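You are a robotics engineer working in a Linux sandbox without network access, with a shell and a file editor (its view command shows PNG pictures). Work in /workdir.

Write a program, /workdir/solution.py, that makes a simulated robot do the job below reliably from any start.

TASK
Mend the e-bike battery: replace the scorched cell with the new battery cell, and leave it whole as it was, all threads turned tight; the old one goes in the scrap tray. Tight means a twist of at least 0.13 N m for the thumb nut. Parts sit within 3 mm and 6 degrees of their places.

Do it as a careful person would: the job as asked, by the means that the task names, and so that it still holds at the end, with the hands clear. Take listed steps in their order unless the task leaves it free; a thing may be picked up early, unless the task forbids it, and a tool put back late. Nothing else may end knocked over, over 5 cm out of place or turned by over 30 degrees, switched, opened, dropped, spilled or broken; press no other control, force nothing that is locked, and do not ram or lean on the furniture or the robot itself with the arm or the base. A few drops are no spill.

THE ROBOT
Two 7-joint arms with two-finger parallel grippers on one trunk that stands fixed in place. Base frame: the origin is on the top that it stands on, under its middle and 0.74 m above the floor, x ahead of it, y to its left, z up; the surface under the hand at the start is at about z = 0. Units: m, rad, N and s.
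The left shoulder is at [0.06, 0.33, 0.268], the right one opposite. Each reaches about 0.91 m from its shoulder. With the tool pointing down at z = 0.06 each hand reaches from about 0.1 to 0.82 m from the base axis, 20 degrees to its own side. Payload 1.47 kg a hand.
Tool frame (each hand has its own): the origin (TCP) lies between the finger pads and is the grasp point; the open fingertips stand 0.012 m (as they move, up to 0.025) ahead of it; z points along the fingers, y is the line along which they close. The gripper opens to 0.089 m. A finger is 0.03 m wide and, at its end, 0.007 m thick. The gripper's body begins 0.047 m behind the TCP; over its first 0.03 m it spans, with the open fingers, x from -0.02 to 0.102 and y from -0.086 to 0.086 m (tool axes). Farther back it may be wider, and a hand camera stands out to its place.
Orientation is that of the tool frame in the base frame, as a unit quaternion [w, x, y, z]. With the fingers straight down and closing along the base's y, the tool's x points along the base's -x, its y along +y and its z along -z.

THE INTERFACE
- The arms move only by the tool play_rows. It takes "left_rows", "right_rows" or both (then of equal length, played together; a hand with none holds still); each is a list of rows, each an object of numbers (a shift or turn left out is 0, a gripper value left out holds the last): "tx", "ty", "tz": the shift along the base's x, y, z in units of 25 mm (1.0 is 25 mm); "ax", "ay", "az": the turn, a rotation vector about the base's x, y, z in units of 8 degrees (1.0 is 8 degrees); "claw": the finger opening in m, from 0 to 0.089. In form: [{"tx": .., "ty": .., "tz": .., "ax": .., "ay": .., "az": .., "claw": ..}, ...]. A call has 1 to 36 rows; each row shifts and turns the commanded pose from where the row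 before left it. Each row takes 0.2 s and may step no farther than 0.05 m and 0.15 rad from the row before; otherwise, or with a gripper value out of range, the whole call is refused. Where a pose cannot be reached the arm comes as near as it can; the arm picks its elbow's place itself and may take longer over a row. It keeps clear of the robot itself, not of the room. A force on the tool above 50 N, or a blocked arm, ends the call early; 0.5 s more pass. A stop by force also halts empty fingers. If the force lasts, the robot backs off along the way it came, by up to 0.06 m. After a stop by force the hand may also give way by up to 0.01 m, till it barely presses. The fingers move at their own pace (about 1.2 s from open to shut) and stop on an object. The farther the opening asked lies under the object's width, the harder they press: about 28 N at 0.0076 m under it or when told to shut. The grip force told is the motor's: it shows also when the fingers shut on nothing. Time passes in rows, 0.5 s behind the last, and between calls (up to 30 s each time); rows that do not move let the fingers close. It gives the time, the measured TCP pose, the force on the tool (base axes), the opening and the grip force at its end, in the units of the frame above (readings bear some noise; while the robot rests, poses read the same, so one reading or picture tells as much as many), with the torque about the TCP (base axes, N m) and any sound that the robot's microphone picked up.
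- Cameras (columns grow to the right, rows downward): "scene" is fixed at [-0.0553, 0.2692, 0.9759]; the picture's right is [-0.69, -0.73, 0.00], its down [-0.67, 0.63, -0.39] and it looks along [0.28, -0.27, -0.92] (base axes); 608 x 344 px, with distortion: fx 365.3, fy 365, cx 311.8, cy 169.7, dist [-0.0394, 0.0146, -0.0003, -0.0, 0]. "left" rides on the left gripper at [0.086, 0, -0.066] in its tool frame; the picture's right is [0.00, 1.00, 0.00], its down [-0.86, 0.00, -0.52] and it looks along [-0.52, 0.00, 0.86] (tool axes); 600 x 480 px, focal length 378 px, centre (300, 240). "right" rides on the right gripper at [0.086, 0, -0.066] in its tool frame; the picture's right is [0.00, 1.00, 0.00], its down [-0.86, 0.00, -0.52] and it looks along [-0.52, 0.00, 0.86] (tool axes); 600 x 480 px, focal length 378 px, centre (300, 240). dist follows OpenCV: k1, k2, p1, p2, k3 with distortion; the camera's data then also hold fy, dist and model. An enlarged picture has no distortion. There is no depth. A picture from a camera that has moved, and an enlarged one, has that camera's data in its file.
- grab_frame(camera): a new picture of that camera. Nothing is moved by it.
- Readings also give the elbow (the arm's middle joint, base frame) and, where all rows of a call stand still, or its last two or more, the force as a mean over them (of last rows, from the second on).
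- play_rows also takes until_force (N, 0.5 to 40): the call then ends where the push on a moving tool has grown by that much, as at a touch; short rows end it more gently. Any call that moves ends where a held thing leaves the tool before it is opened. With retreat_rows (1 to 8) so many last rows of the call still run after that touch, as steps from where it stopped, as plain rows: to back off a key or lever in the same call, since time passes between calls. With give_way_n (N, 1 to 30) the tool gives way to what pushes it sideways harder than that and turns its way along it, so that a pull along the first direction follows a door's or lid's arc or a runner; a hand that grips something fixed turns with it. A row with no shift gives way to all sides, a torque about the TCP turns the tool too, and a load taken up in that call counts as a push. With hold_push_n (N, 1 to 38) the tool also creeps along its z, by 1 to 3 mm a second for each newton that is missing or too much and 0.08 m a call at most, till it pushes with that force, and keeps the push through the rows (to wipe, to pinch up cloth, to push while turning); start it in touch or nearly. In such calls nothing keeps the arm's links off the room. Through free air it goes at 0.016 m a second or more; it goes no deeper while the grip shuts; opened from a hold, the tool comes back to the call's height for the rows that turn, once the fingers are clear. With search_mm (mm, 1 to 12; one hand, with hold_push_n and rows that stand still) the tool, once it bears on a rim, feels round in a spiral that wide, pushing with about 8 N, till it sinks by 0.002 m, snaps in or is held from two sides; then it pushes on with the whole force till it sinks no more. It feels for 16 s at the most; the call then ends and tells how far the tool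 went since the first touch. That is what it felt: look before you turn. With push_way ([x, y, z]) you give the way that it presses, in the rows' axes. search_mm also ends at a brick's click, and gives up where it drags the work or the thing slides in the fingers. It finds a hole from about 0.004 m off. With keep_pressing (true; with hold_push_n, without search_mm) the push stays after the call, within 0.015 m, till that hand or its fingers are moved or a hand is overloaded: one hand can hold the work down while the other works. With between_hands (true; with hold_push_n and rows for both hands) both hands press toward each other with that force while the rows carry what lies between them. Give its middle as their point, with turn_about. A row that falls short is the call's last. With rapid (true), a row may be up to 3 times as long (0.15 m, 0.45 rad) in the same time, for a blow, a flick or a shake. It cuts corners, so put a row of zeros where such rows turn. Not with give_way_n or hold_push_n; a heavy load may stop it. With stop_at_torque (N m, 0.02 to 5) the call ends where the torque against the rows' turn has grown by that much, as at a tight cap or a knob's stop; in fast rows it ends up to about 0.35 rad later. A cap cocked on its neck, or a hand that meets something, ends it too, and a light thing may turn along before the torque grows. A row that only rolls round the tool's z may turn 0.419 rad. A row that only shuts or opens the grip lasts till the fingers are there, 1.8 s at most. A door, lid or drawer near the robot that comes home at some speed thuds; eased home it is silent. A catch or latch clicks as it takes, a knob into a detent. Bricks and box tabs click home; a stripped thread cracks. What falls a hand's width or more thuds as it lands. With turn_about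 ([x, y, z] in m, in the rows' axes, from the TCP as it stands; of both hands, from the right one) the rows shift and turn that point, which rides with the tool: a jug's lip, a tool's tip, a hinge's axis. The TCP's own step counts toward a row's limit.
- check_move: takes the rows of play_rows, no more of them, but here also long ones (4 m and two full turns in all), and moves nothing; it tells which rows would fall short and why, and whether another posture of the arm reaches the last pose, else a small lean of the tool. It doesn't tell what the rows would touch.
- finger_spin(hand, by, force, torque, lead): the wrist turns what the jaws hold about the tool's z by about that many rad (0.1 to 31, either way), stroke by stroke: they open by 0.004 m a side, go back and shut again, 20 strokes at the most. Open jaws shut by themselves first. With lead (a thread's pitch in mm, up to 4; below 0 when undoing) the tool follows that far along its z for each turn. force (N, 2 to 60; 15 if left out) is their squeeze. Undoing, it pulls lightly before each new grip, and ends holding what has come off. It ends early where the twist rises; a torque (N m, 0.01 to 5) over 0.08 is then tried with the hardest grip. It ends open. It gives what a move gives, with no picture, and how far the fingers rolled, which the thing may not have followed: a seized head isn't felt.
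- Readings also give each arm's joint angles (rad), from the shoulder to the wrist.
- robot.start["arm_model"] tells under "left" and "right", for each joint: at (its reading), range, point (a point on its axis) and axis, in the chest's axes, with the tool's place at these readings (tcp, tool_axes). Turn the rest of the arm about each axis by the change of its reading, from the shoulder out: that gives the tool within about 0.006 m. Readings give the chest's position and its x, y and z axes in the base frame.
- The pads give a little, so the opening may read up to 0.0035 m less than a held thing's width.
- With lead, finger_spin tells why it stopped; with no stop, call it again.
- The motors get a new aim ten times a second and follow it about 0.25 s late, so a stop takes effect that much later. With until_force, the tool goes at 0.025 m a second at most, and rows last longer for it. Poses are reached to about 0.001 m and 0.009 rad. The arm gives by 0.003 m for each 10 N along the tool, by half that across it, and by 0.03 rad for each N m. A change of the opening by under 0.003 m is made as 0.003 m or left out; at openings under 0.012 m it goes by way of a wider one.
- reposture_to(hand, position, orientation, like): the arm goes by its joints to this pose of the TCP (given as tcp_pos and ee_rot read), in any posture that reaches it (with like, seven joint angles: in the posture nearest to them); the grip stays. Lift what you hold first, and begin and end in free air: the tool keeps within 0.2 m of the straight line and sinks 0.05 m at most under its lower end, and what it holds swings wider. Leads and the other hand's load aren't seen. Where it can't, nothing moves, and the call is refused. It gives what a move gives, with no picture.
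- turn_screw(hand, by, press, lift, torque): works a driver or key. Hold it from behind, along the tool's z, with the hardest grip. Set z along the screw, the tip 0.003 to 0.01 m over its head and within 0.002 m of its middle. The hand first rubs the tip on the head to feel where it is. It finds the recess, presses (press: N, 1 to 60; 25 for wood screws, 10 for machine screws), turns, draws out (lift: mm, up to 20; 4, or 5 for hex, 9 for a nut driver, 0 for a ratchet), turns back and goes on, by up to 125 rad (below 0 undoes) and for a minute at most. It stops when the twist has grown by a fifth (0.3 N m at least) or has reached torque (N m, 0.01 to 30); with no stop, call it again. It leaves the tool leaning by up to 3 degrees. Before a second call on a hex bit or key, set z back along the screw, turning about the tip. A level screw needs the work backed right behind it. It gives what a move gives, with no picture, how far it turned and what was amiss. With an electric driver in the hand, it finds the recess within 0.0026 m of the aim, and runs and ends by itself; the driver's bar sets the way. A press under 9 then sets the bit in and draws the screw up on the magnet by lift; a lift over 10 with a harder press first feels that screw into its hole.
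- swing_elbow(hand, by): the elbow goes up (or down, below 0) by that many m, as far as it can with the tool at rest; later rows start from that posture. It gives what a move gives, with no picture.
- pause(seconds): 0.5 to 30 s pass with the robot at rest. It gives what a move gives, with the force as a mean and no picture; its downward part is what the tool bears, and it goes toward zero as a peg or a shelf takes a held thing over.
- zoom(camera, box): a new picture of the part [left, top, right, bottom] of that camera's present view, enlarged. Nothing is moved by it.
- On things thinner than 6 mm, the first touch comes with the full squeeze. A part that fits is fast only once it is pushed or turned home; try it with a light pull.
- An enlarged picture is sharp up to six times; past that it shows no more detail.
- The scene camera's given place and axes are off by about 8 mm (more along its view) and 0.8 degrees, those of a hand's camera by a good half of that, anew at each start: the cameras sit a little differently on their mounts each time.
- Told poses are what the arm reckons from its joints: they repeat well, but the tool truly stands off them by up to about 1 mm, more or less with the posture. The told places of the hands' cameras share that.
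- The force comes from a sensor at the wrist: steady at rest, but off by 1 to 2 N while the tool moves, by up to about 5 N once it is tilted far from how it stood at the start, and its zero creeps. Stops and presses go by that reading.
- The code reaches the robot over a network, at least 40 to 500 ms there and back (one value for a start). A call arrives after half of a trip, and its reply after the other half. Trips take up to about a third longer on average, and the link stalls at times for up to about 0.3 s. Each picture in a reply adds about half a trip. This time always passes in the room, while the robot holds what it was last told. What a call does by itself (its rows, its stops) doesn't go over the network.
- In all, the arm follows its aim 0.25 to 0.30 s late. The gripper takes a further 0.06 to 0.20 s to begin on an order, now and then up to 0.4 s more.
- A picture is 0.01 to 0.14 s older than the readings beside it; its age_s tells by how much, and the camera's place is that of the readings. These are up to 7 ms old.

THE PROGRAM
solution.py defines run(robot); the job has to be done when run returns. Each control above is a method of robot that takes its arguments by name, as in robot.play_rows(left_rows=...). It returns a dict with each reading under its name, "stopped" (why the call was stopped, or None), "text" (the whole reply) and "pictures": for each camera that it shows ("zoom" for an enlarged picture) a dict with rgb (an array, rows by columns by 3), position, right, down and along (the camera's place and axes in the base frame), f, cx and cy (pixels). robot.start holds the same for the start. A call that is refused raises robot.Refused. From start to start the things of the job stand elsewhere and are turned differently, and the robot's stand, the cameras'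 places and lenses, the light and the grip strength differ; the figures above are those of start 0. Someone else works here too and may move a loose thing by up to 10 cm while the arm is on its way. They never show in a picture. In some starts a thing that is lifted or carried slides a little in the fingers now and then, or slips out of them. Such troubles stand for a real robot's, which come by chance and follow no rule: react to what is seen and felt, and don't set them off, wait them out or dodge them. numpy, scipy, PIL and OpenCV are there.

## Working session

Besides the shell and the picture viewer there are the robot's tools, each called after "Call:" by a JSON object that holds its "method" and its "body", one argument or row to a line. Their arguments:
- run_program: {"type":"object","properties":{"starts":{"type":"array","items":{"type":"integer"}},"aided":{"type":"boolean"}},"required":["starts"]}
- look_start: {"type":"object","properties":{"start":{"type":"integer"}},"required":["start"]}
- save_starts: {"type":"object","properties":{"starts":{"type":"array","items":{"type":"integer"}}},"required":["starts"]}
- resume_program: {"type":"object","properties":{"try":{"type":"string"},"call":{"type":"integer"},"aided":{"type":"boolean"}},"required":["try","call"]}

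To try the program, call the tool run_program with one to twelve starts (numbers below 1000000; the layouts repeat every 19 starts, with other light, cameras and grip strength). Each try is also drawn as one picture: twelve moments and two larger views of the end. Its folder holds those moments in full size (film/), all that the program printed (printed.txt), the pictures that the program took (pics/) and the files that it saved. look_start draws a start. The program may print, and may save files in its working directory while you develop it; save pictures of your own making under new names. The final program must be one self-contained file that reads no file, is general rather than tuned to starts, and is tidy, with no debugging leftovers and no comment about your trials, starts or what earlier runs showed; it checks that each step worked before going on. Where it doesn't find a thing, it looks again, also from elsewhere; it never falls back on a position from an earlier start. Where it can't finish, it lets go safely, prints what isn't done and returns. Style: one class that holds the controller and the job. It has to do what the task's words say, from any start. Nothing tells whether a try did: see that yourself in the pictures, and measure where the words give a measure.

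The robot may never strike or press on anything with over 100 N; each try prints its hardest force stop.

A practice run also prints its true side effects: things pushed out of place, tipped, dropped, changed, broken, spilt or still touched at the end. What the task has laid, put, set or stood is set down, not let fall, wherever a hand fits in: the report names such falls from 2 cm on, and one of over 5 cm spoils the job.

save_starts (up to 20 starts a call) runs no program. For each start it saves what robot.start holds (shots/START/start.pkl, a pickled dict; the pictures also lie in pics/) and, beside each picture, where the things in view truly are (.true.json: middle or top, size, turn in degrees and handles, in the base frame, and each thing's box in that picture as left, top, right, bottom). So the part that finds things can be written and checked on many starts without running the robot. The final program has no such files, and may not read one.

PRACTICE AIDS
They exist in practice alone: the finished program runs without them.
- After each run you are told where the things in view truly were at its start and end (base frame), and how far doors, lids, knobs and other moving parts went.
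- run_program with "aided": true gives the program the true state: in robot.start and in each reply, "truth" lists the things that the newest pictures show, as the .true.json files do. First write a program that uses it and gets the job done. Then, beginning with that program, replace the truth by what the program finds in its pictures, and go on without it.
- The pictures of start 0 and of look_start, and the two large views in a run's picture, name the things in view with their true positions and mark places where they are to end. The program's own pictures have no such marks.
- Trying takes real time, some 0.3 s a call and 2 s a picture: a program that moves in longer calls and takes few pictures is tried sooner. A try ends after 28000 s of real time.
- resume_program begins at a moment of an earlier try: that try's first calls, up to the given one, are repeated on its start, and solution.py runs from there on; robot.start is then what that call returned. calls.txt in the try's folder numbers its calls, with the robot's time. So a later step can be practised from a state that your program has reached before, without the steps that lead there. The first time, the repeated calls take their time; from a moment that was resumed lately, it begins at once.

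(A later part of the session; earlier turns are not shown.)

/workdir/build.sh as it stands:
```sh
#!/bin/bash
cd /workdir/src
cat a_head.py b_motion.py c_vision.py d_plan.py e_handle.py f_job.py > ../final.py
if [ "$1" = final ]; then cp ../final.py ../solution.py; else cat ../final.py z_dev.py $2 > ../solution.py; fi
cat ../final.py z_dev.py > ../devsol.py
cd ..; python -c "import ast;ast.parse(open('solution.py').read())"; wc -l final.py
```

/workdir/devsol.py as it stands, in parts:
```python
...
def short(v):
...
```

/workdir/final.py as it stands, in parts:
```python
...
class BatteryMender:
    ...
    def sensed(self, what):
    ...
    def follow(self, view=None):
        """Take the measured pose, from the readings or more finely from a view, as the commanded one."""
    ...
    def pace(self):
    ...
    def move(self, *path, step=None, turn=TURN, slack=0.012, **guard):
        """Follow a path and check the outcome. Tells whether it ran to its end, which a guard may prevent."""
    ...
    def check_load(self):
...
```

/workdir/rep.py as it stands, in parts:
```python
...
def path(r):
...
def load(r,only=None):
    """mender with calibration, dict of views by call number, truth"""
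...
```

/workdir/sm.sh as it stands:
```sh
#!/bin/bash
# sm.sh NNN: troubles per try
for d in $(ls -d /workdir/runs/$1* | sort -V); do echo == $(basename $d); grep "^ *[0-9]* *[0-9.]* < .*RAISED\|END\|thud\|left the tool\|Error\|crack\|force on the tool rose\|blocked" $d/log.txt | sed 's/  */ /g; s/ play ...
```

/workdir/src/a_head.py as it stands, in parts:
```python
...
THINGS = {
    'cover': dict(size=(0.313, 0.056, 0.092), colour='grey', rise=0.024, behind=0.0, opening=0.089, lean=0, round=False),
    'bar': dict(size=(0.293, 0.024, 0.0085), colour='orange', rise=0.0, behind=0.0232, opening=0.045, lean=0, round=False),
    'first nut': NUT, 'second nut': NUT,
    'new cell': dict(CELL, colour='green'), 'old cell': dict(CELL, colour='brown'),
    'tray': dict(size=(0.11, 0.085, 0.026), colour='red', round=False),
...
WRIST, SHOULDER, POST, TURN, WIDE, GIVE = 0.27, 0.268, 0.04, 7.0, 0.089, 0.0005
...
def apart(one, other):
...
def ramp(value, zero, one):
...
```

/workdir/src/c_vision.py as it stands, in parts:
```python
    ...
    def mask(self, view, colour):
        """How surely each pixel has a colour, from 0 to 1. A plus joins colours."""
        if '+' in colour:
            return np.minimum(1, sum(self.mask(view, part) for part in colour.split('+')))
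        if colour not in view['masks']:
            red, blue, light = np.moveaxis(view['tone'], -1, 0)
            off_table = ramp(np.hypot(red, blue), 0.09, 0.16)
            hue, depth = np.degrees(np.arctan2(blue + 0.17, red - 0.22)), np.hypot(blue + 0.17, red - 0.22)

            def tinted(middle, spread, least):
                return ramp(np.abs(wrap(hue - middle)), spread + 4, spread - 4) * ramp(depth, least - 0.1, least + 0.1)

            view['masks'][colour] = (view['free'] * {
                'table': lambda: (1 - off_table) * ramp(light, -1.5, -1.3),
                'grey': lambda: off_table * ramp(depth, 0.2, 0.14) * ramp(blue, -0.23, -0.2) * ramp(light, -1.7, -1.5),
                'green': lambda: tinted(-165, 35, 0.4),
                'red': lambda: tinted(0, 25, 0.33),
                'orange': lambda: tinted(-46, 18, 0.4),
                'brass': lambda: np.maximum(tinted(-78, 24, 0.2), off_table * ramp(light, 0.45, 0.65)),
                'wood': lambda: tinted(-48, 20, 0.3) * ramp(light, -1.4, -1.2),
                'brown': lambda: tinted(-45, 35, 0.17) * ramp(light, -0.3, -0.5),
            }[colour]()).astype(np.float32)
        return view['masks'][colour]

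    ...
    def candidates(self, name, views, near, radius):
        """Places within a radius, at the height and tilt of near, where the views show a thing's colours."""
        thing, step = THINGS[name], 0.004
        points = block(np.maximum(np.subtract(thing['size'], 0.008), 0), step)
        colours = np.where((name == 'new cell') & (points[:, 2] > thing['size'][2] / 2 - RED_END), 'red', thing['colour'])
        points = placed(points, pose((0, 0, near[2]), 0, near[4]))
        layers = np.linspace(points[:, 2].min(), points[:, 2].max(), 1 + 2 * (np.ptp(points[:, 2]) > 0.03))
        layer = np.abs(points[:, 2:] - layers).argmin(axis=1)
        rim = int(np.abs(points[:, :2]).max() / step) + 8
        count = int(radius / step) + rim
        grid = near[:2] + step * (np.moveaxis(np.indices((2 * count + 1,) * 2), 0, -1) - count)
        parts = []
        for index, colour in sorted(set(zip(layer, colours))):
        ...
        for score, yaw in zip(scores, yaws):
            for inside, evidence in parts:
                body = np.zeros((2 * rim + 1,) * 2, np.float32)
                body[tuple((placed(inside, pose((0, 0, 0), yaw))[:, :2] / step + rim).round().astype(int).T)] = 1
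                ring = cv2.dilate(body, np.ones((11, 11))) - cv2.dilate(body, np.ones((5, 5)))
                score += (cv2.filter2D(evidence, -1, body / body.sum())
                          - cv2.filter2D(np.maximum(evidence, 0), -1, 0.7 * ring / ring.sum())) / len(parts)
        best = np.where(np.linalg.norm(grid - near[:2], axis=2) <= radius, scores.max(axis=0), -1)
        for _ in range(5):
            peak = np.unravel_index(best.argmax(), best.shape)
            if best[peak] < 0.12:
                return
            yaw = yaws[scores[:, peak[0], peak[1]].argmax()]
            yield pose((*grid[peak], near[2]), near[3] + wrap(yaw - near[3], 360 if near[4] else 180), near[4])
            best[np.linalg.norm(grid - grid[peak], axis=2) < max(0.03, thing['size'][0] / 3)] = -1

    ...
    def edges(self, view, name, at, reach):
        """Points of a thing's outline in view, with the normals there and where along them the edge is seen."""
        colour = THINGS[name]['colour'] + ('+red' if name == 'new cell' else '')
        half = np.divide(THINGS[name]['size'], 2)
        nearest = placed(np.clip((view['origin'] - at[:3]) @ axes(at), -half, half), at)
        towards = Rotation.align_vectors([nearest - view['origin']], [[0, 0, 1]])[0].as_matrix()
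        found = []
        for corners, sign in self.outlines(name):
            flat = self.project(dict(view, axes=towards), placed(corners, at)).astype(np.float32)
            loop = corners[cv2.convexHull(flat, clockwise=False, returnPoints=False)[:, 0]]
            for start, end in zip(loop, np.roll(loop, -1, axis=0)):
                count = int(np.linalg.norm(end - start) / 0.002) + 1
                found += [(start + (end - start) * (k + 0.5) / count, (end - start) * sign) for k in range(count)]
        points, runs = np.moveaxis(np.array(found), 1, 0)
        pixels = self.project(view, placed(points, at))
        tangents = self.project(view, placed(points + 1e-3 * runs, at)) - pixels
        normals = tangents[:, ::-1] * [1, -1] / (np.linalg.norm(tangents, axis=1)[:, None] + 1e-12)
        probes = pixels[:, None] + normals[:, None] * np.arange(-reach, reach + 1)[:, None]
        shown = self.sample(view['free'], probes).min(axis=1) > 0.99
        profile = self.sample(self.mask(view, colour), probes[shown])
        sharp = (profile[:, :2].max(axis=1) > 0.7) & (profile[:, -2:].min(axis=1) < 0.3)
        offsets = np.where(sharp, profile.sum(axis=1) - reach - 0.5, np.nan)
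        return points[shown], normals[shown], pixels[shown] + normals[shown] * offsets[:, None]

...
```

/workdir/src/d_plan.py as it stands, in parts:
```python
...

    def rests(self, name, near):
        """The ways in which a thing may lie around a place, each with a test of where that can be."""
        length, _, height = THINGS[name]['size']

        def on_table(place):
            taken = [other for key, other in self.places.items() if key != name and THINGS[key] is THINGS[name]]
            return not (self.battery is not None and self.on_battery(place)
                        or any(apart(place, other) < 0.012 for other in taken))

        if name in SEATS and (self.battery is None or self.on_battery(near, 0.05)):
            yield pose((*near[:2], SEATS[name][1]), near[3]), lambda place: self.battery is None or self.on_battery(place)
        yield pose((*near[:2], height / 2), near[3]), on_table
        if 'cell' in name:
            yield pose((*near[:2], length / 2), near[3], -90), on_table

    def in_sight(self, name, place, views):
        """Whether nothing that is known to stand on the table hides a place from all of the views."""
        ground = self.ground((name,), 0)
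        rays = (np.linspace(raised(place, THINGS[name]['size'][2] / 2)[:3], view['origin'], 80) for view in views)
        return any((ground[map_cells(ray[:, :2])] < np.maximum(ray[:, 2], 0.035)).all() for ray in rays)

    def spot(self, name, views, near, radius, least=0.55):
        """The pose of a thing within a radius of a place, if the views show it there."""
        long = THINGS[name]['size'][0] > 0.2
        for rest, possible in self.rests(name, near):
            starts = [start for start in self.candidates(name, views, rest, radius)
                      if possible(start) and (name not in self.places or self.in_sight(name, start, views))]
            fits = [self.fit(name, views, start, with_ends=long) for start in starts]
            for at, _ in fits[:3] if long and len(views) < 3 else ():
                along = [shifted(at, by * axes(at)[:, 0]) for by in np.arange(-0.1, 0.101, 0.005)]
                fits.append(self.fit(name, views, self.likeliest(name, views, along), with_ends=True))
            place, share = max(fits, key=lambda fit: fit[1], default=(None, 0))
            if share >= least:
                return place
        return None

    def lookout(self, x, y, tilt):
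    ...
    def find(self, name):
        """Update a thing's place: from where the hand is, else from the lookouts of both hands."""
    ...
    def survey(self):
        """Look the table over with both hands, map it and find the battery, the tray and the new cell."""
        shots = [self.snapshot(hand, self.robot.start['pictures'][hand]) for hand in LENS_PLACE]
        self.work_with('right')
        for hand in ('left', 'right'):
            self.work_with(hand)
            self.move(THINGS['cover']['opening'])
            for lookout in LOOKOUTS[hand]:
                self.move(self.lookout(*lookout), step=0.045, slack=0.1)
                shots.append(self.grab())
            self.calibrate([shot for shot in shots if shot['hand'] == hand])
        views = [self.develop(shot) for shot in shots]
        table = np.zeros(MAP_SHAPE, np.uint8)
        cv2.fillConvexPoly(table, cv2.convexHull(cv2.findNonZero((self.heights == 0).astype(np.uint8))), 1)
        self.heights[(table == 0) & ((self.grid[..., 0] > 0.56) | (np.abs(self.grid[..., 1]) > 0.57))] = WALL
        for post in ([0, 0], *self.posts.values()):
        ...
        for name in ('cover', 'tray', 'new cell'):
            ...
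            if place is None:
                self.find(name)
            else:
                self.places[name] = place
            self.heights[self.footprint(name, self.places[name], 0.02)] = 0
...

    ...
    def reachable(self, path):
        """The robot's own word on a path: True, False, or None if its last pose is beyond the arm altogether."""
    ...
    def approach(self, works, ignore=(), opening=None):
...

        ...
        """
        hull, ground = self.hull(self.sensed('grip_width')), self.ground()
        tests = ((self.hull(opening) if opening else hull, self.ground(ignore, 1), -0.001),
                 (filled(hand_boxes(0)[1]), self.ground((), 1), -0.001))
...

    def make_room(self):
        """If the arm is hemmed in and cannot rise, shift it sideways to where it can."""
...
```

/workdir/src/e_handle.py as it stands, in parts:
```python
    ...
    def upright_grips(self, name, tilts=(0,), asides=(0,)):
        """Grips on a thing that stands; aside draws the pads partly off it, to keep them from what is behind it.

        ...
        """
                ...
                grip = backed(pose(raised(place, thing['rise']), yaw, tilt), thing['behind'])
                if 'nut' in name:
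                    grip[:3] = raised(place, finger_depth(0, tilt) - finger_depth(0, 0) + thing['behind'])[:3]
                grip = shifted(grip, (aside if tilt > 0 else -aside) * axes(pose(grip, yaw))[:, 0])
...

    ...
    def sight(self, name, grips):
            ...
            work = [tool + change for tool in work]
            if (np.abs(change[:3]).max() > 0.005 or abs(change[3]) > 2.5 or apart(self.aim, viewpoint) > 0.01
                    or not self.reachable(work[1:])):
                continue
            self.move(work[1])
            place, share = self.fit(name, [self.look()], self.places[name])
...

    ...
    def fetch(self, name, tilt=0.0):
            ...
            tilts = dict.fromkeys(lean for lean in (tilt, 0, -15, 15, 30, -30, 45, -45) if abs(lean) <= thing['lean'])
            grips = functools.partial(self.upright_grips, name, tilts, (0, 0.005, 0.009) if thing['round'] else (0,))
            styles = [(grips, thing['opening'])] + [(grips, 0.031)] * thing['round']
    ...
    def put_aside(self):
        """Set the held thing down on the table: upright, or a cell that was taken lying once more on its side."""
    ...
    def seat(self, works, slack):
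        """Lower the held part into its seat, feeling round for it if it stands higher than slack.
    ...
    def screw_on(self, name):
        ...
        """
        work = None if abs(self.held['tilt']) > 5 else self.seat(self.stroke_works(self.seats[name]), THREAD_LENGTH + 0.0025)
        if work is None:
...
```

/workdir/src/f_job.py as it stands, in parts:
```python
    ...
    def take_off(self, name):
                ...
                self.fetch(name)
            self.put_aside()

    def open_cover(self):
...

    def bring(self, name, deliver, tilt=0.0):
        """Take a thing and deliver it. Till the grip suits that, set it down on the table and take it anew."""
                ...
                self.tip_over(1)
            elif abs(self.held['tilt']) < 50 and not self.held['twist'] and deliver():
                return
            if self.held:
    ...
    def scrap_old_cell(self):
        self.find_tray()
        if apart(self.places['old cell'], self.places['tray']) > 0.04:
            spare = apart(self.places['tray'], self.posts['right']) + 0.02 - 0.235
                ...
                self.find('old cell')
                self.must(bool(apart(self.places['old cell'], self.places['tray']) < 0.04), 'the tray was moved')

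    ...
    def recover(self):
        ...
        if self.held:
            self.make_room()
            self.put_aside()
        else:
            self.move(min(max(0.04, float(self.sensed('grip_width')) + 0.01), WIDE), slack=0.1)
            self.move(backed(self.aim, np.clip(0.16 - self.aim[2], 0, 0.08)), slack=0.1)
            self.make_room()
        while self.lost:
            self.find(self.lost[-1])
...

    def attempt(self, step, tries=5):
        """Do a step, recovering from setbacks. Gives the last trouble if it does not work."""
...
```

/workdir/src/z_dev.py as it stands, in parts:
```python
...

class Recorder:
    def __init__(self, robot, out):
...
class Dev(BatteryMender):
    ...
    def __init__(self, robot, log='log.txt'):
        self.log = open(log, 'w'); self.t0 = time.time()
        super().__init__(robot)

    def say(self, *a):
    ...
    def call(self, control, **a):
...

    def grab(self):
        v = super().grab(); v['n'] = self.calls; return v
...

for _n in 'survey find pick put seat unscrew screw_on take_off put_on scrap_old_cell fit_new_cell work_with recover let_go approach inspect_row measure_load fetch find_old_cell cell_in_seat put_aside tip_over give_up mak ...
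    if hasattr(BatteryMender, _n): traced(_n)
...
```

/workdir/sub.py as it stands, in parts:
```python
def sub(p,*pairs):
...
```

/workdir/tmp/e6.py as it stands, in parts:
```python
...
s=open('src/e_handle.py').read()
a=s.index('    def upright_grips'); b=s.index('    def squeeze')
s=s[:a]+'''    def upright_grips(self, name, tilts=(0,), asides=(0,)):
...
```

View /workdir/tmp/a.png

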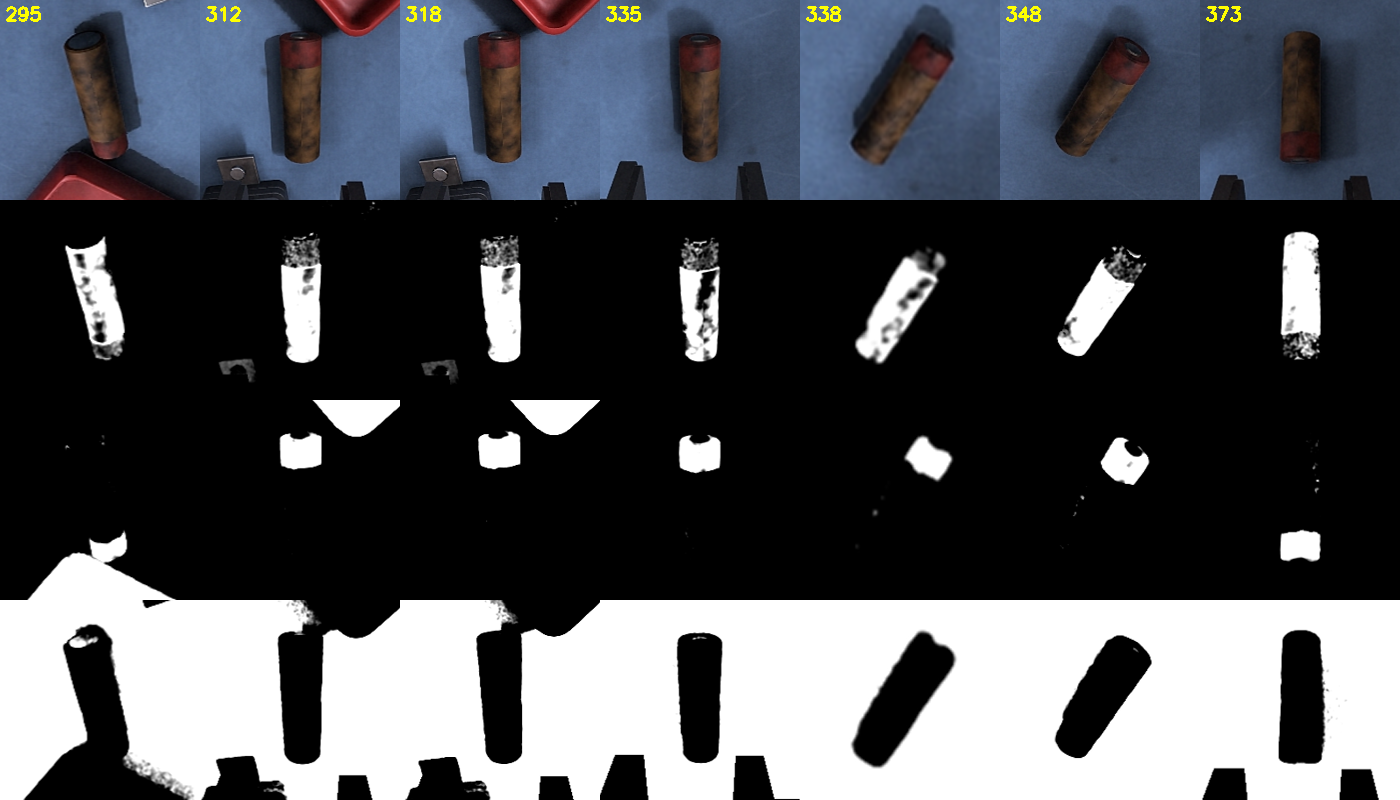

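```bash
cd /workdir && cat > tmp/e8.py <<'EOF'
from sub import sub
sub('d_plan.py', "        ground = self.ground((name,), 0)\n        rays", "        ground = self.ground((name, 'old cell'), 0)\n        rays",
'''        long = THINGS[name]['size'][0] > 0.2
''','''        long, best = THINGS[name]['size'][0] > 0.2, (None, least)
''',
'''            place, share = max(fits, key=lambda fit: fit[1], default=(None, 0))
            if share >= least:
                return place
        return None
''','''            best = max([best, *fits], key=lambda fit: fit[1])
            if best[1] > 0.85:
                break
        return best[0]
''',
'''        hull, ground = self.hull(self.sensed('grip_width')), self.ground()
        tests''','''        if any(apart(self.aim, post) < 0.2 for post in self.posts.values()):
            self.make_room()
        hull, ground = self.hull(self.sensed('grip_width')), self.ground()
        tests''',
'''    def rests(self''','''    def in_tray(self, place):
        return 'tray' in self.places and apart(place, self.places['tray']) < 0.04

    def rests(self''')
sub('f_job.py', '''            self.make_room()
            self.put_aside()
''','''            self.put_aside()
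''','''0.08)), slack=0.1)
            self.make_room()
''','''0.08)), slack=0.1)
''',
"if apart(self.places['old cell'], self.places['tray']) > 0.04:", "if not self.in_tray(self.places['old cell']):",
"bool(apart(self.places['old cell'], self.places['tray']) < 0.04)", "bool(self.in_tray(self.places['old cell']))")
sub('e_handle.py', "(0, 0.005, 0.009)", "(0, 0.005, 0.009, 0.013)",
'''        for _ in range(5):
            before = self.places[name]
''','''        steady = False
        for _ in range(5):
            before = self.places[name]
''',
'''            self.find(name)
            change = self.places[name] - before
''','''            if not steady:
                self.find(name)
            change = self.places[name] - before
''',
'''            if (np.abs(change[:3]).max() > 0.005 or abs(change[3]) > 2.5 or apart(self.aim, viewpoint) > 0.01
                    or not self.reachable(work[1:])):
                continue
''','''            moved, left = np.abs(change[:3]).max() > 0.005 or abs(change[3]) > 2.5, apart(self.aim, viewpoint) > 0.01
            steady = left and not moved
            if moved or left or not self.reachable(work[1:]):
                continue
''')
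sub('c_vision.py', "(name == 'new cell') & (points", "('cell' in name) & (points",
"('+red' if name == 'new cell' else '')", "'+red' * ('cell' in name and not self.in_tray(at))",
"ramp(light, -0.3, -0.5)", "ramp(light, 0.0, -0.2)")
EOF
PYTHONPATH=. python tmp/e8.py && ./build.sh && cat > tmp/t7.py <<'EOF'
import sys; sys.path.insert(0,'/workdir')
from rep import *
def states(r):
    with open(path(r)+'/states.pkl','rb') as f:
        while True:
            try: yield pickle.load(f)
            except EOFError: return
def setup(r,ns):
    m,V=load(r,set(ns)); S=[s for s in states(r) if s['calls']<=min(ns)][-1]
    for k in 'heights places seats battery site'.split(): setattr(m,k,S[k])
    return m,V
if __name__=='__main__':
    r,name=sys.argv[1:3]; near=np.array(eval(sys.argv[3]),float); ns=list(map(int,sys.argv[4:])); m,V=setup(r,ns)
    m.places[name]=near
    F=m.fit
    def fit(*a,**k):
        o=F(*a,**k); L.append(o); return o
    m.fit=fit
    for n in ns:
        L=[]; p=m.spot(name,[V[n]],near,0.2,0.4); print(n,short(p),[(int(a[4]),round(s,2)) for a,s in L][:10])
EOF
python tmp/t7.py 039_start202 'old cell' '[.178,-.06,.1,0,0]' 295 298 312 315 318; python tmp/t7.py 039_start202 'old cell' '[.34,-.25,.01,0,0]' 335 338 342 345 348 351 354 373 376 388 391;  python tmp/t7.py 039_start199 'old cell' '[.14,-.11,.039,0,0]' 178 181 184;  python tmp/t7.py 039_start199 'tray' '[.14,-.11,.013,0,0]' 178 181 184 187
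```

```text
1361 final.py
295 [ 0.1763 -0.0953  0.0105 82.2288 -90.  ] [(0, np.float64(0.31)), (0, np.float64(0.0)), (0, np.float64(0.32)), (0, np.float64(0.26)), (-90, np.float64(0.62)), (-90, np.float64(0.45)), (-90, np.float64(0.0)), (-90, np.float64(0.0)), (-90, np.float64(0.0))]
298 [ 0.1769 -0.0937  0.0105 82.9502 -90.  ] [(0, np.float64(0.48)), (0, np.float64(0.43)), (0, np.float64(0.0)), (-90, np.float64(0.77)), (-90, np.float64(0.41)), (-90, np.float64(0.41))]
312 [ 0.1774 -0.0852  0.0105 83.1319 -90.  ] [(0, np.float64(0.37)), (0, np.float64(0.0)), (-90, np.float64(0.65)), (-90, np.float64(0.38)), (-90, np.float64(0.0)), (-90, np.float64(0.4)), (-90, np.float64(0.0))]
315 [ 0.1775 -0.0885  0.0105 82.5799 -90.  ] [(0, np.float64(0.31)), (0, np.float64(0.31)), (0, np.float64(0.0)), (-90, np.float64(0.83)), (-90, np.float64(0.4))]
318 [ 0.1773 -0.0858  0.0105 82.8205 -90.  ] [(0, np.float64(0.44)), (0, np.float64(0.0)), (-90, np.float64(0.65)), (-90, np.float64(0.38)), (-90, np.float64(0.0)), (-90, np.float64(0.0))]
335 [ 0.3361 -0.2487  0.0105 149.5465 -90.  ] [(0, np.float64(0.28)), (-90, np.float64(0.65)), (-90, np.float64(0.0)), (-90, np.float64(0.54)), (-90, np.float64(0.0))]
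338 [ 0.3362 -0.2499  0.0105 150.0689 -90.  ] [(0, np.float64(0.16)), (0, np.float64(0.69)), (0, np.float64(0.14)), (0, np.float64(0.06)), (0, np.float64(0.0)), (-90, np.float64(0.73)), (-90, np.float64(0.52)), (-90, np.float64(0.0)), (-90, np.float64(0.27)), (-90, np.float64(0.0))]
342 [ 0.3362 -0.2487  0.0105 149.4517 -90.  ] [(0, np.float64(0.28)), (0, np.float64(0.12)), (-90, np.float64(0.71)), (-90, np.float64(0.0)), (-90, np.float64(0.52)), (-90, np.float64(0.4)), (-90, np.float64(0.39))]
345 [ 0.3363 -0.2497  0.0105 149.7599 -90.  ] [(0, np.float64(0.4)), (0, np.float64(0.67)), (0, np.float64(0.12)), (0, np.float64(0.29)), (0, np.float64(0.0)), (-90, np.float64(0.73)), (-90, np.float64(0.0)), (-90, np.float64(0.49)), (-90, np.float64(0.0)), (-90, np.float64(0.26))]
348 [ 0.3382 -0.2499  0.0105 149.8948 -90.  ] [(0, np.float64(0.12)), (0, np.float64(0.27)), (-90, np.float64(0.75)), (-90, np.float64(0.0)), (-90, np.float64(0.52)), (-90, np.float64(0.38)), (-90, np.float64(0.29))]
351 [ 0.3362 -0.2498  0.0105 150.1602 -90.  ] [(0, np.float64(0.36)), (0, np.float64(0.67)), (0, np.float64(0.15)), (0, np.float64(0.19)), (0, np.float64(0.0)), (-90, np.float64(0.75)), (-90, np.float64(0.0)), (-90, np.float64(0.47)), (-90, np.float64(0.0)), (-90, np.float64(0.0))]
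354 [ 0.3362 -0.2488  0.0105 149.4134 -90.  ] [(0, np.float64(0.25)), (0, np.float64(0.11)), (-90, np.float64(0.71)), (-90, np.float64(0.51)), (-90, np.float64(0.4)), (-90, np.float64(0.0)), (-90, np.float64(0.0))]
373 [ 0.3356 -0.2478  0.0105 149.7271 -90.  ] [(0, np.float64(0.38)), (-90, np.float64(0.71)), (-90, np.float64(0.13)), (-90, np.float64(0.28)), (-90, np.float64(0.0)), (-90, np.float64(0.5))]
376 [ 0.3363 -0.25   0.0105 150.4338 -90.  ] [(0, np.float64(0.71)), (0, np.float64(0.73)), (0, np.float64(0.04)), (0, np.float64(0.0)), (-90, np.float64(0.82)), (-90, np.float64(0.0)), (-90, np.float64(0.51)), (-90, np.float64(0.0)), (-90, np.float64(0.0))]
388 [ 0.3373 -0.2491  0.0105 149.9685 -90.  ] [(0, np.float64(0.28)), (0, np.float64(0.11)), (-90, np.float64(0.76)), (-90, np.float64(0.0)), (-90, np.float64(0.51)), (-90, np.float64(0.39)), (-90, np.float64(0.37))]
391 [ 0.3363 -0.2498  0.0105 150.3475 -90.  ] [(0, np.float64(0.7)), (0, np.float64(0.74)), (0, np.float64(0.0)), (0, np.float64(0.2)), (-90, np.float64(0.81)), (-90, np.float64(0.0)), (-90, np.float64(0.0)), (-90, np.float64(0.0)), (-90, np.float64(0.0))]
178 [ 0.1418 -0.1089 0.035  0.   0.  ] [(0, np.float64(0.63)), (0, np.float64(0.04)), (0, np.float64(0.46)), (0, np.float64(0.4)), (0, np.float64(0.24)), (-90, np.float64(0.34)), (-90, np.float64(0.23)), (-90, np.float64(0.16)), (-90, np.float64(0.22)), (-90, np.float64(0.43))]
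181 [ 0.1359 -0.1079 0.035  0.   0.  ] [(0, np.float64(0.61)), (0, np.float64(0.0)), (0, np.float64(0.28)), (-90, np.float64(0.44)), (-90, np.float64(0.28)), (-90, np.float64(0.26)), (-90, np.float64(0.18)), (-90, np.float64(0.0))]
184 [ 0.1421 -0.1059 0.035  0.   0.  ] [(0, np.float64(0.72)), (0, np.float64(0.0)), (0, np.float64(0.42)), (-90, np.float64(0.52)), (-90, np.float64(0.42)), (-90, np.float64(0.26)), (-90, np.float64(0.26))]
178 [ 0.1424 -0.1097  0.013 -58.2673  0.  ] [(0, np.float64(0.81)), (0, np.float64(0.41))]
181 [ 0.1441 -0.1088  0.013 -58.0279  0.  ] [(0, np.float64(0.83)), (0, np.float64(0.2)), (0, np.float64(0.31)), (0, np.float64(0.33))]
184 [ 0.1432 -0.109  0.013 -57.3711  0.  ] [(0, np.float64(0.84)), (0, np.float64(0.16)), (0, np.float64(0.14)), (0, np.float64(0.28))]
187 None []
```

```bash
cd /workdir && sed -i 's/def attempt(self, step, tries=5)/def attempt(self, step, tries=8)/' src/f_job.py && ./build.sh && cat res.py && python res.py 039_start199 197
```

```text
1361 final.py
"""res.py RUN CALL [body.py]: solution that restores the state of a run after a call and goes on (or runs the body)"""
import sys,pickle,zlib,base64,os,importlib,glob
sys.path.insert(0,'/workdir')
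run,call=sys.argv[1],int(sys.argv[2])
d=sorted(glob.glob('/workdir/runs/%s'%run))[0]
KEYS='heights places seats lost battery site lens_error table_tone hand aim aim_axes held'.split()
if os.path.exists(d+'/states.pkl'):
    st=None
    with open(d+'/states.pkl','rb') as f:
        while True:
            try: s=pickle.load(f)
            except EOFError: break
            if s['calls']<=call: st=s
    print('state at call',st['calls'],'step',st['step'])
    if st['calls']!=call: print('!!! resume at',st['calls'])
else:
    import rep,dev025
    m=dev025.Dev(rep.Replay(d,call),'/workdir/tmp/log.txt'); n=[0]; att=m.attempt
    def attempt(step,tries=5):
        n[0]+=1; return att(step,tries)
    m.attempt=attempt
    try: m.run()
    except rep.Stop: pass
    st={k:getattr(m,k) for k in KEYS}; st.update(step=n[0]-1,calls=call); print('replayed to step',st['step'])
import numpy as np
def plain(v):
    if isinstance(v,np.ndarray): return ('A',v.dtype.str,v.shape,v.tobytes())
    if isinstance(v,np.generic): return v.item()
    if isinstance(v,dict): return {k:plain(x) for k,x in v.items()}
    if isinstance(v,list): return [plain(x) for x in v]
    return v
blob=base64.b64encode(zlib.compress(pickle.dumps(plain(st)))).decode()
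body=open(sys.argv[3]).read() if sys.argv[3:] else 'm.run()\n'
open('/workdir/tmp/x.py','w').write('''
import base64, zlib
def unplain(v):
    if isinstance(v, tuple) and v[:1] == ('A',): return np.frombuffer(v[3], v[1]).reshape(v[2]).copy()
    if isinstance(v, dict): return {k: unplain(x) for k, x in v.items()}
    if isinstance(v, list): return [unplain(x) for x in v]
    return v
def run(robot):
    m = Dev(Recorder(robot, open('rec.pkl', 'wb')))
    st = unplain(pickle.loads(zlib.decompress(base64.b64decode(%r))))
    m.skip = st.pop('step'); m.__dict__.update(st); m.follow()
    try:
%s
    except Exception:
        traceback.print_exc(file=m.log); print('CRASH', traceback.format_exc()[-300:])
    m.say('END'); m.log.flush()
'''%(blob,''.join('        '+l+'\n' for l in body.splitlines())))
os.system('cd /workdir && ./build.sh dev ../tmp/x.py')
1361 final.py
state at call 197 step 7
```

Call:
{"method": "resume_program", "body": {
  "try": "runs/039_start199",
  "call": 197,
  "aided": true
}}

```text
start 199: the program ran to its end; ended at 684 s after 317 calls; force stops 0; side effects: none; picture: runs/040_start199/film.png
truly, at the start (base frame, m): battery cell middle [0.149, 0.305, 0.035], turned 153.0 degrees; battery cover middle [0.275, 0.13, 0.06], turned -90.0 degrees; pack scrap top [0.143, -0.111, 0.004], turned -57.0 degrees; cell block middle [0.275, 0.46, 0.011], turned -90.0 degrees; battery leaflet middle [0.485, 0.001, 0.133], turned -70.0 degrees
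truly, at the end (base frame, m): battery cell middle [0.275, 0.238, 0.043], turned -90.0 degrees; battery cell middle [0.275, 0.214, 0.043], turned -90.0 degrees; battery cell middle [0.275, 0.19, 0.043], turned -90.0 degrees; battery cell middle [0.275, 0.166, 0.043], turned -85.0 degrees; battery cell middle [0.275, 0.142, 0.043], turned -124.0 degrees; battery cell middle [0.275, 0.118, 0.043], turned -85.0 degrees; battery cell middle [0.274, 0.093, 0.043], turned -89.0 degrees; battery cell middle [0.275, 0.07, 0.043], turned -90.0 degrees; battery cell middle [0.275, 0.046, 0.043], turned -90.0 degrees; battery cell middle [0.275, 0.022, 0.043], turned -90.0 degrees; contact rail middle [0.047, 0.096, 0.005], turned -60.0 degrees; thumb nut middle [0.571, -0.38, 0.007], turned -74.0 degrees; thumb nut middle [0.59, -0.28, 0.007], turned 130.0 degrees; battery cover middle [0.381, -0.27, 0.046], turned -61.0 degrees; scorched cell middle [0.143, -0.109, 0.039], turned -110.0 degrees; pack scrap top [0.143, -0.111, 0.004], turned -57.0 degrees
Stopped because there is no way to the bar. Not done: put the bar back on; put the second nut back on; put the first nut back on; put the cover back on
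```

```bash
cd /workdir && ./sm.sh 040; ./lg.sh 040_start199 190 420 190 | grep -v 'approach =\|> make_room\|> fetch' | head -60; python tmp/st.py 040_start199:400
```

```text
== 040_start199
 411 525.7 < fit_new_cell RAISED the new cell does not go into its seat
 450 590.6 < put_on RAISED there is no way to the bar
 459 603.7 < put_on RAISED there is no way to the bar
 468 617.0 < put_on RAISED there is no way to the bar
 477 630.3 < put_on RAISED there is no way to the bar
 486 643.2 < put_on RAISED there is no way to the bar
 495 656.3 < put_on RAISED there is no way to the bar
 504 669.2 < put_on RAISED there is no way to the bar
 513 682.9 < put_on RAISED there is no way to the bar
 514 683.8 END
 197 424.8 > fit_new_cell
 197 424.8 > pick new cell ~ 0.042
 199 426.6 check: right row 18: the arm would meet the robot's body; short by 0.005 m and 0.0 rad; another posture of the arm reaches the last pose)
   ...89 checks
 293 454.8 TRUTH contact rail [0.131, 0.11, 0.005] -60.0 0
 293 454.8 TRUTH battery cover [0.381, -0.27, 0.046] -61.0 0
 293 454.8 TRUTH cell block [0.275, 0.46, 0.011] -90.0 0
 293 454.8 TRUTH battery leaflet [0.485, 0.001, 0.133] -70.0 0
 293 454.8 TRUTH scrap tray [0.143, -0.111, 0.013] -57.0 0
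 293 454.8 < spot new cell [<view 293>] [0.1517 0.3054 0.035 -180. 0.] 0.14 = [0.1503 0.3051 0.035 -180. 0.] 
 294 454.8 check: right row 2: the arm would meet the robot's body; short by 0.006 m and 0.0 rad; another posture of the arm reaches the last pose)
 297 456.5 check: right row 6: the arm would meet the robot's body; short by 0.005 m and 0.0 rad; another posture of the arm reaches the last pose)
   ...87 checks
 388 480.5 < spot new cell [<view 388>] [0.1503 0.3051 0.035 -180. 0.] 0.14 = [0.1499 0.3041 0.035 -180. 0.] 
 396 489.5 > seat ~ 0.008
 403 496.6 > measure_load
 404 496.6 < sunk <view 404> [0.2738 0.1412 0.1449 -269.8356 0.1358] = -2.429e-17 
 406 502.7 play 30 {'until_force': 3.0} aim [0.2744 0.1254 0.0598 -270.0185 -15.] at [0.2754, 0.1253, 0.1049] w 0.0204 g 28.1 F [-0.3, -0.1, 0.3] J [1.3,0.2,-0.2,2.3,0.3,0.5,2.4] !! stopped 
 406 502.7 < touch_down [0.2744 0.1254 0.0778 -270.0185 -15.] = 0.02707 
 407 504.0 play 12 {'until_force': 6} aim [0.2744 0.1254 0.0598 -270.0185 -15.] at [0.2756, 0.1262, 0.1047] w 0.0204 g 27.9 F [-0.5, -0.5, 0.7] J [1.3,0.2,-0.2,2.3,0.3,0.5,2.4] !! stopped in
 407 504.0 < touch_down [0.2744 0.1254 0.0778 -270.0185 -15.] 6 = 0.02687 
 408 521.3 play 3 {'hold_push_n': 8, 'search_mm': 5, 'push_way': [0, 0, -1]} aim [0.2756 0.1262 0.1047 -270.3212 -15.2748] at [0.2709, 0.1297, 0.1036] w 0.0204 g 28.0 F [-0.3, -1.0, 7.3] J [
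 409 522.4 paus 0 {'seconds': 0.5} aim [0.2756 0.1262 0.1047 -270.3212 -15.2748] at [0.2711, 0.1298, 0.1036] w 0.0204 g 28.1 F [0.3, -0.9, 7.4] J [1.3,0.2,-0.2,2.3,0.3,0.4,2.4] 
 411 525.7 < seat RAISED the new cell does not go into its seat
 411 525.7 < fit_new_cell RAISED the new cell does not go into its seat
 411 525.7 > recover
 411 525.7 > put_aside
 411 525.7 > put ~
 414 535.4 play 14 {'until_force': 3.0} aim [0.1942 0.1556 0.0516 -105.0185 -15.] at [0.1935, 0.1546, 0.0701] w 0.0204 g 27.5 F [-0.5, -0.3, 1.7] J [1.2,0.5,0.1,1.8,-0.1,1.1,0.0] !! stopped 
 414 535.4 < touch_down [0.1942 0.1556 0.0696 -105.0185 -15.] = 0.0005088 
 417 538.1 TRUTH scorched cell [0.143, -0.109, 0.039] -110.0 0
 417 538.1 < spot new cell [<view 417>] [0.1893 0.1391 0.0355 -105.2396 0.] 0.14 = [0.1892 0.1408 0.035 -180. 0.] 
 417 538.1 > fit_new_cell
 417 538.1 > pick new cell ~ 0.042
040_start199:400 396 {'tray': [0.132, -0.088, 0.013, -56.766, 0.0], 'cover': [0.38, -0.267, 0.046, -60.941, 0.0], 'first nut': [0.591, -0.279, 0.006, -180.0, 0.0], 'second nut': [0.572, -0.38, 0.006, -180.0, 0.0], 'bar': [0.13, 0.111, 0.004, -60.141, 0.0], 'old cell': [0.129, -0.104, 0.035, -180.0, 0.0]}
```

View /workdir/tmp/a.png

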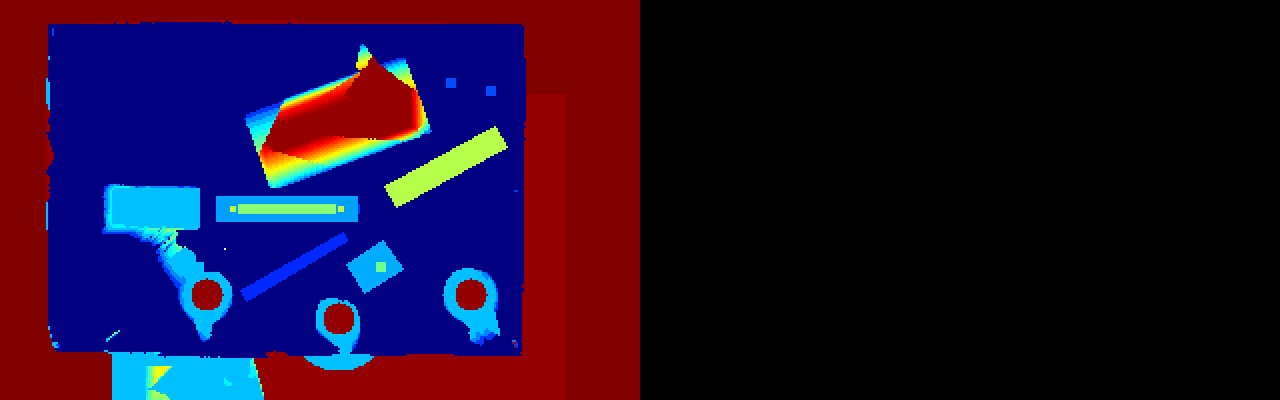

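```bash
cd /workdir && cat > tmp/e9.py <<'EOF'
from sub import sub
sub('a_head.py', "opening=0.089, lean=0,", "opening=0.089, lean=15,", "opening=0.045, lean=0,", "opening=0.045, lean=15,")
sub('e_handle.py', "                if 'nut' in name:\n                    grip[:3]", "                if not thing['rise']:\n                    grip[:3]",
"(0, 0.005, 0.009, 0.013) if thing['round'] else (0,))", "(0, 0.005, 0.009, 0.013) if thing['round'] else (0, 0.04, 0.08))",
'''aside draws the pads partly off it, to keep them from what is behind it.''', '''aside draws the pads off its middle, to keep them from what is behind it.''',
'''        work = None if abs(self.held['tilt']) > 5 else self.seat(''', '''        work = self.seat(''')
sub('f_job.py', '''            elif abs(self.held['tilt']) < 50 and not self.held['twist'] and deliver():
''', '''            elif self.grip_suits() and deliver():
''', '''    def bring(self''', '''    def grip_suits(self):
        """Whether the held thing can go to its place as it is gripped. A nut and the cover need a true grip."""
        name, lean, off_middle = self.held['name'], abs(self.held['tilt']), abs(self.held['offset'][0])
        if 'nut' in name or name == 'cover':
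            return lean < 5 and off_middle < (0.01 if name == 'cover' else 0.002)
        return lean < 50 and not self.held['twist']

    def bring(self''')
sub('z_dev.py', '''    def grab(self):''', '''    def move(self, *path, **k):
        if INJECT and self.held and not k and len(path) > 4 and self.dice.random() < INJECT and self.drops < 4:
            self.drops += 1
            rows = self.rows(path, self.pace(), TURN); n = int(self.dice.integers(0, len(rows) - 2))
            self.say('INJECT', self.held['name'], n, 'of', len(rows))
            rows = rows[:n + 4]; rows[n] = dict(rows[n], claw=min(self.held['width'] + 0.01, WIDE))
            for first in range(0, len(rows), 36): self.call('play_rows', **{self.hand + '_rows': rows[first:first + 36]})
            self.call('play_rows', **{self.hand + '_rows': [{'claw': 0.0}]}); self.follow(); self.check_load()
            raise RuntimeError('injected, but still held')
        return super().move(*path, **k)

    def grab(self):''',
"        self.log = open(log, 'w'); self.t0 = time.time()\n", "        self.log = open(log, 'w'); self.t0 = time.time(); self.drops = 0\n        self.dice = np.random.default_rng(int(robot.start['pictures']['scene']['rgb'].sum()) if 'scene' in robot.start.get('pictures', {}) else 0)\n",
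"class Recorder:", "INJECT = 0.0\n\n\nclass Recorder:",
" tip_over give_up make_room'", " tip_over give_up'")
EOF
PYTHONPATH=. python tmp/e9.py && cat build.sh && ./build.sh && python res.py 040_start199 450; sed -i 's/RAISED\\|END/RAISED\\|INJECT\\|END/' sm.sh; grep -n "step\|calls" runs/040_start199/calls.txt | head -3; tail -3 runs/040_start199/calls.txt | cut -c1-100
```

```text
#!/bin/bash
cd /workdir/src
cat a_head.py b_motion.py c_vision.py d_plan.py e_handle.py f_job.py > ../final.py
if [ "$1" = final ]; then cp ../final.py ../solution.py; else cat ../final.py z_dev.py $2 > ../solution.py; fi
cat ../final.py z_dev.py > ../devsol.py
cd ..; python -c "import ast;ast.parse(open('solution.py').read())"; wc -l final.py
1368 final.py
1368 final.py
state at call 450 step 8
512 681.6 s reposture_to
513 682.9 s play_rows
514 683.8 s reposture_to
```

Call:
{"method": "resume_program", "body": {
  "try": "runs/040_start199",
  "call": 450,
  "aided": true
}}

```text
start 199: the program ran to its end; ended at 954 s after 153 calls; force stops 0; side effects: none; picture: runs/041_start199/film.png
truly, at the start (base frame, m): battery cell middle [0.149, 0.305, 0.035], turned 153.0 degrees; battery cover middle [0.275, 0.13, 0.06], turned -90.0 degrees; pack scrap top [0.143, -0.111, 0.004], turned -57.0 degrees; cell block middle [0.275, 0.46, 0.011], turned -90.0 degrees; battery leaflet middle [0.485, 0.001, 0.133], turned -70.0 degrees
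truly, at the end (base frame, m): battery cell middle [0.275, 0.238, 0.043], turned -90.0 degrees; battery cell middle [0.275, 0.214, 0.043], turned -90.0 degrees; battery cell middle [0.275, 0.19, 0.043], turned -90.0 degrees; battery cell middle [0.275, 0.166, 0.043], turned -85.0 degrees; battery cell middle [0.275, 0.142, 0.043], turned -124.0 degrees; battery cell middle [0.275, 0.118, 0.043], turned -85.0 degrees; battery cell middle [0.275, 0.094, 0.043], turned -89.0 degrees; battery cell middle [0.275, 0.07, 0.043], turned -90.0 degrees; battery cell middle [0.275, 0.046, 0.043], turned -90.0 degrees; battery cell middle [0.275, 0.022, 0.043], turned -90.0 degrees; contact rail middle [0.275, 0.13, 0.083], turned -90.0 degrees; battery cover middle [0.275, 0.13, 0.06], turned -90.0 degrees; scorched cell middle [0.143, -0.109, 0.039], turned -110.0 degrees; pack scrap top [0.143, -0.111, 0.004], turned -57.0 degrees
The battery is mended.
```

```bash
cd /workdir && sed -i 's/^INJECT = .*/INJECT = 0.3/' src/z_dev.py && ./build.sh && rm -rf src_042 && cp -r src src_042; df -h /workdir | tail -1; du -sh runs
```

```text
1368 final.py
/dev/vda        252G  5.7G   76G   8% /
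4.3G	runs
```

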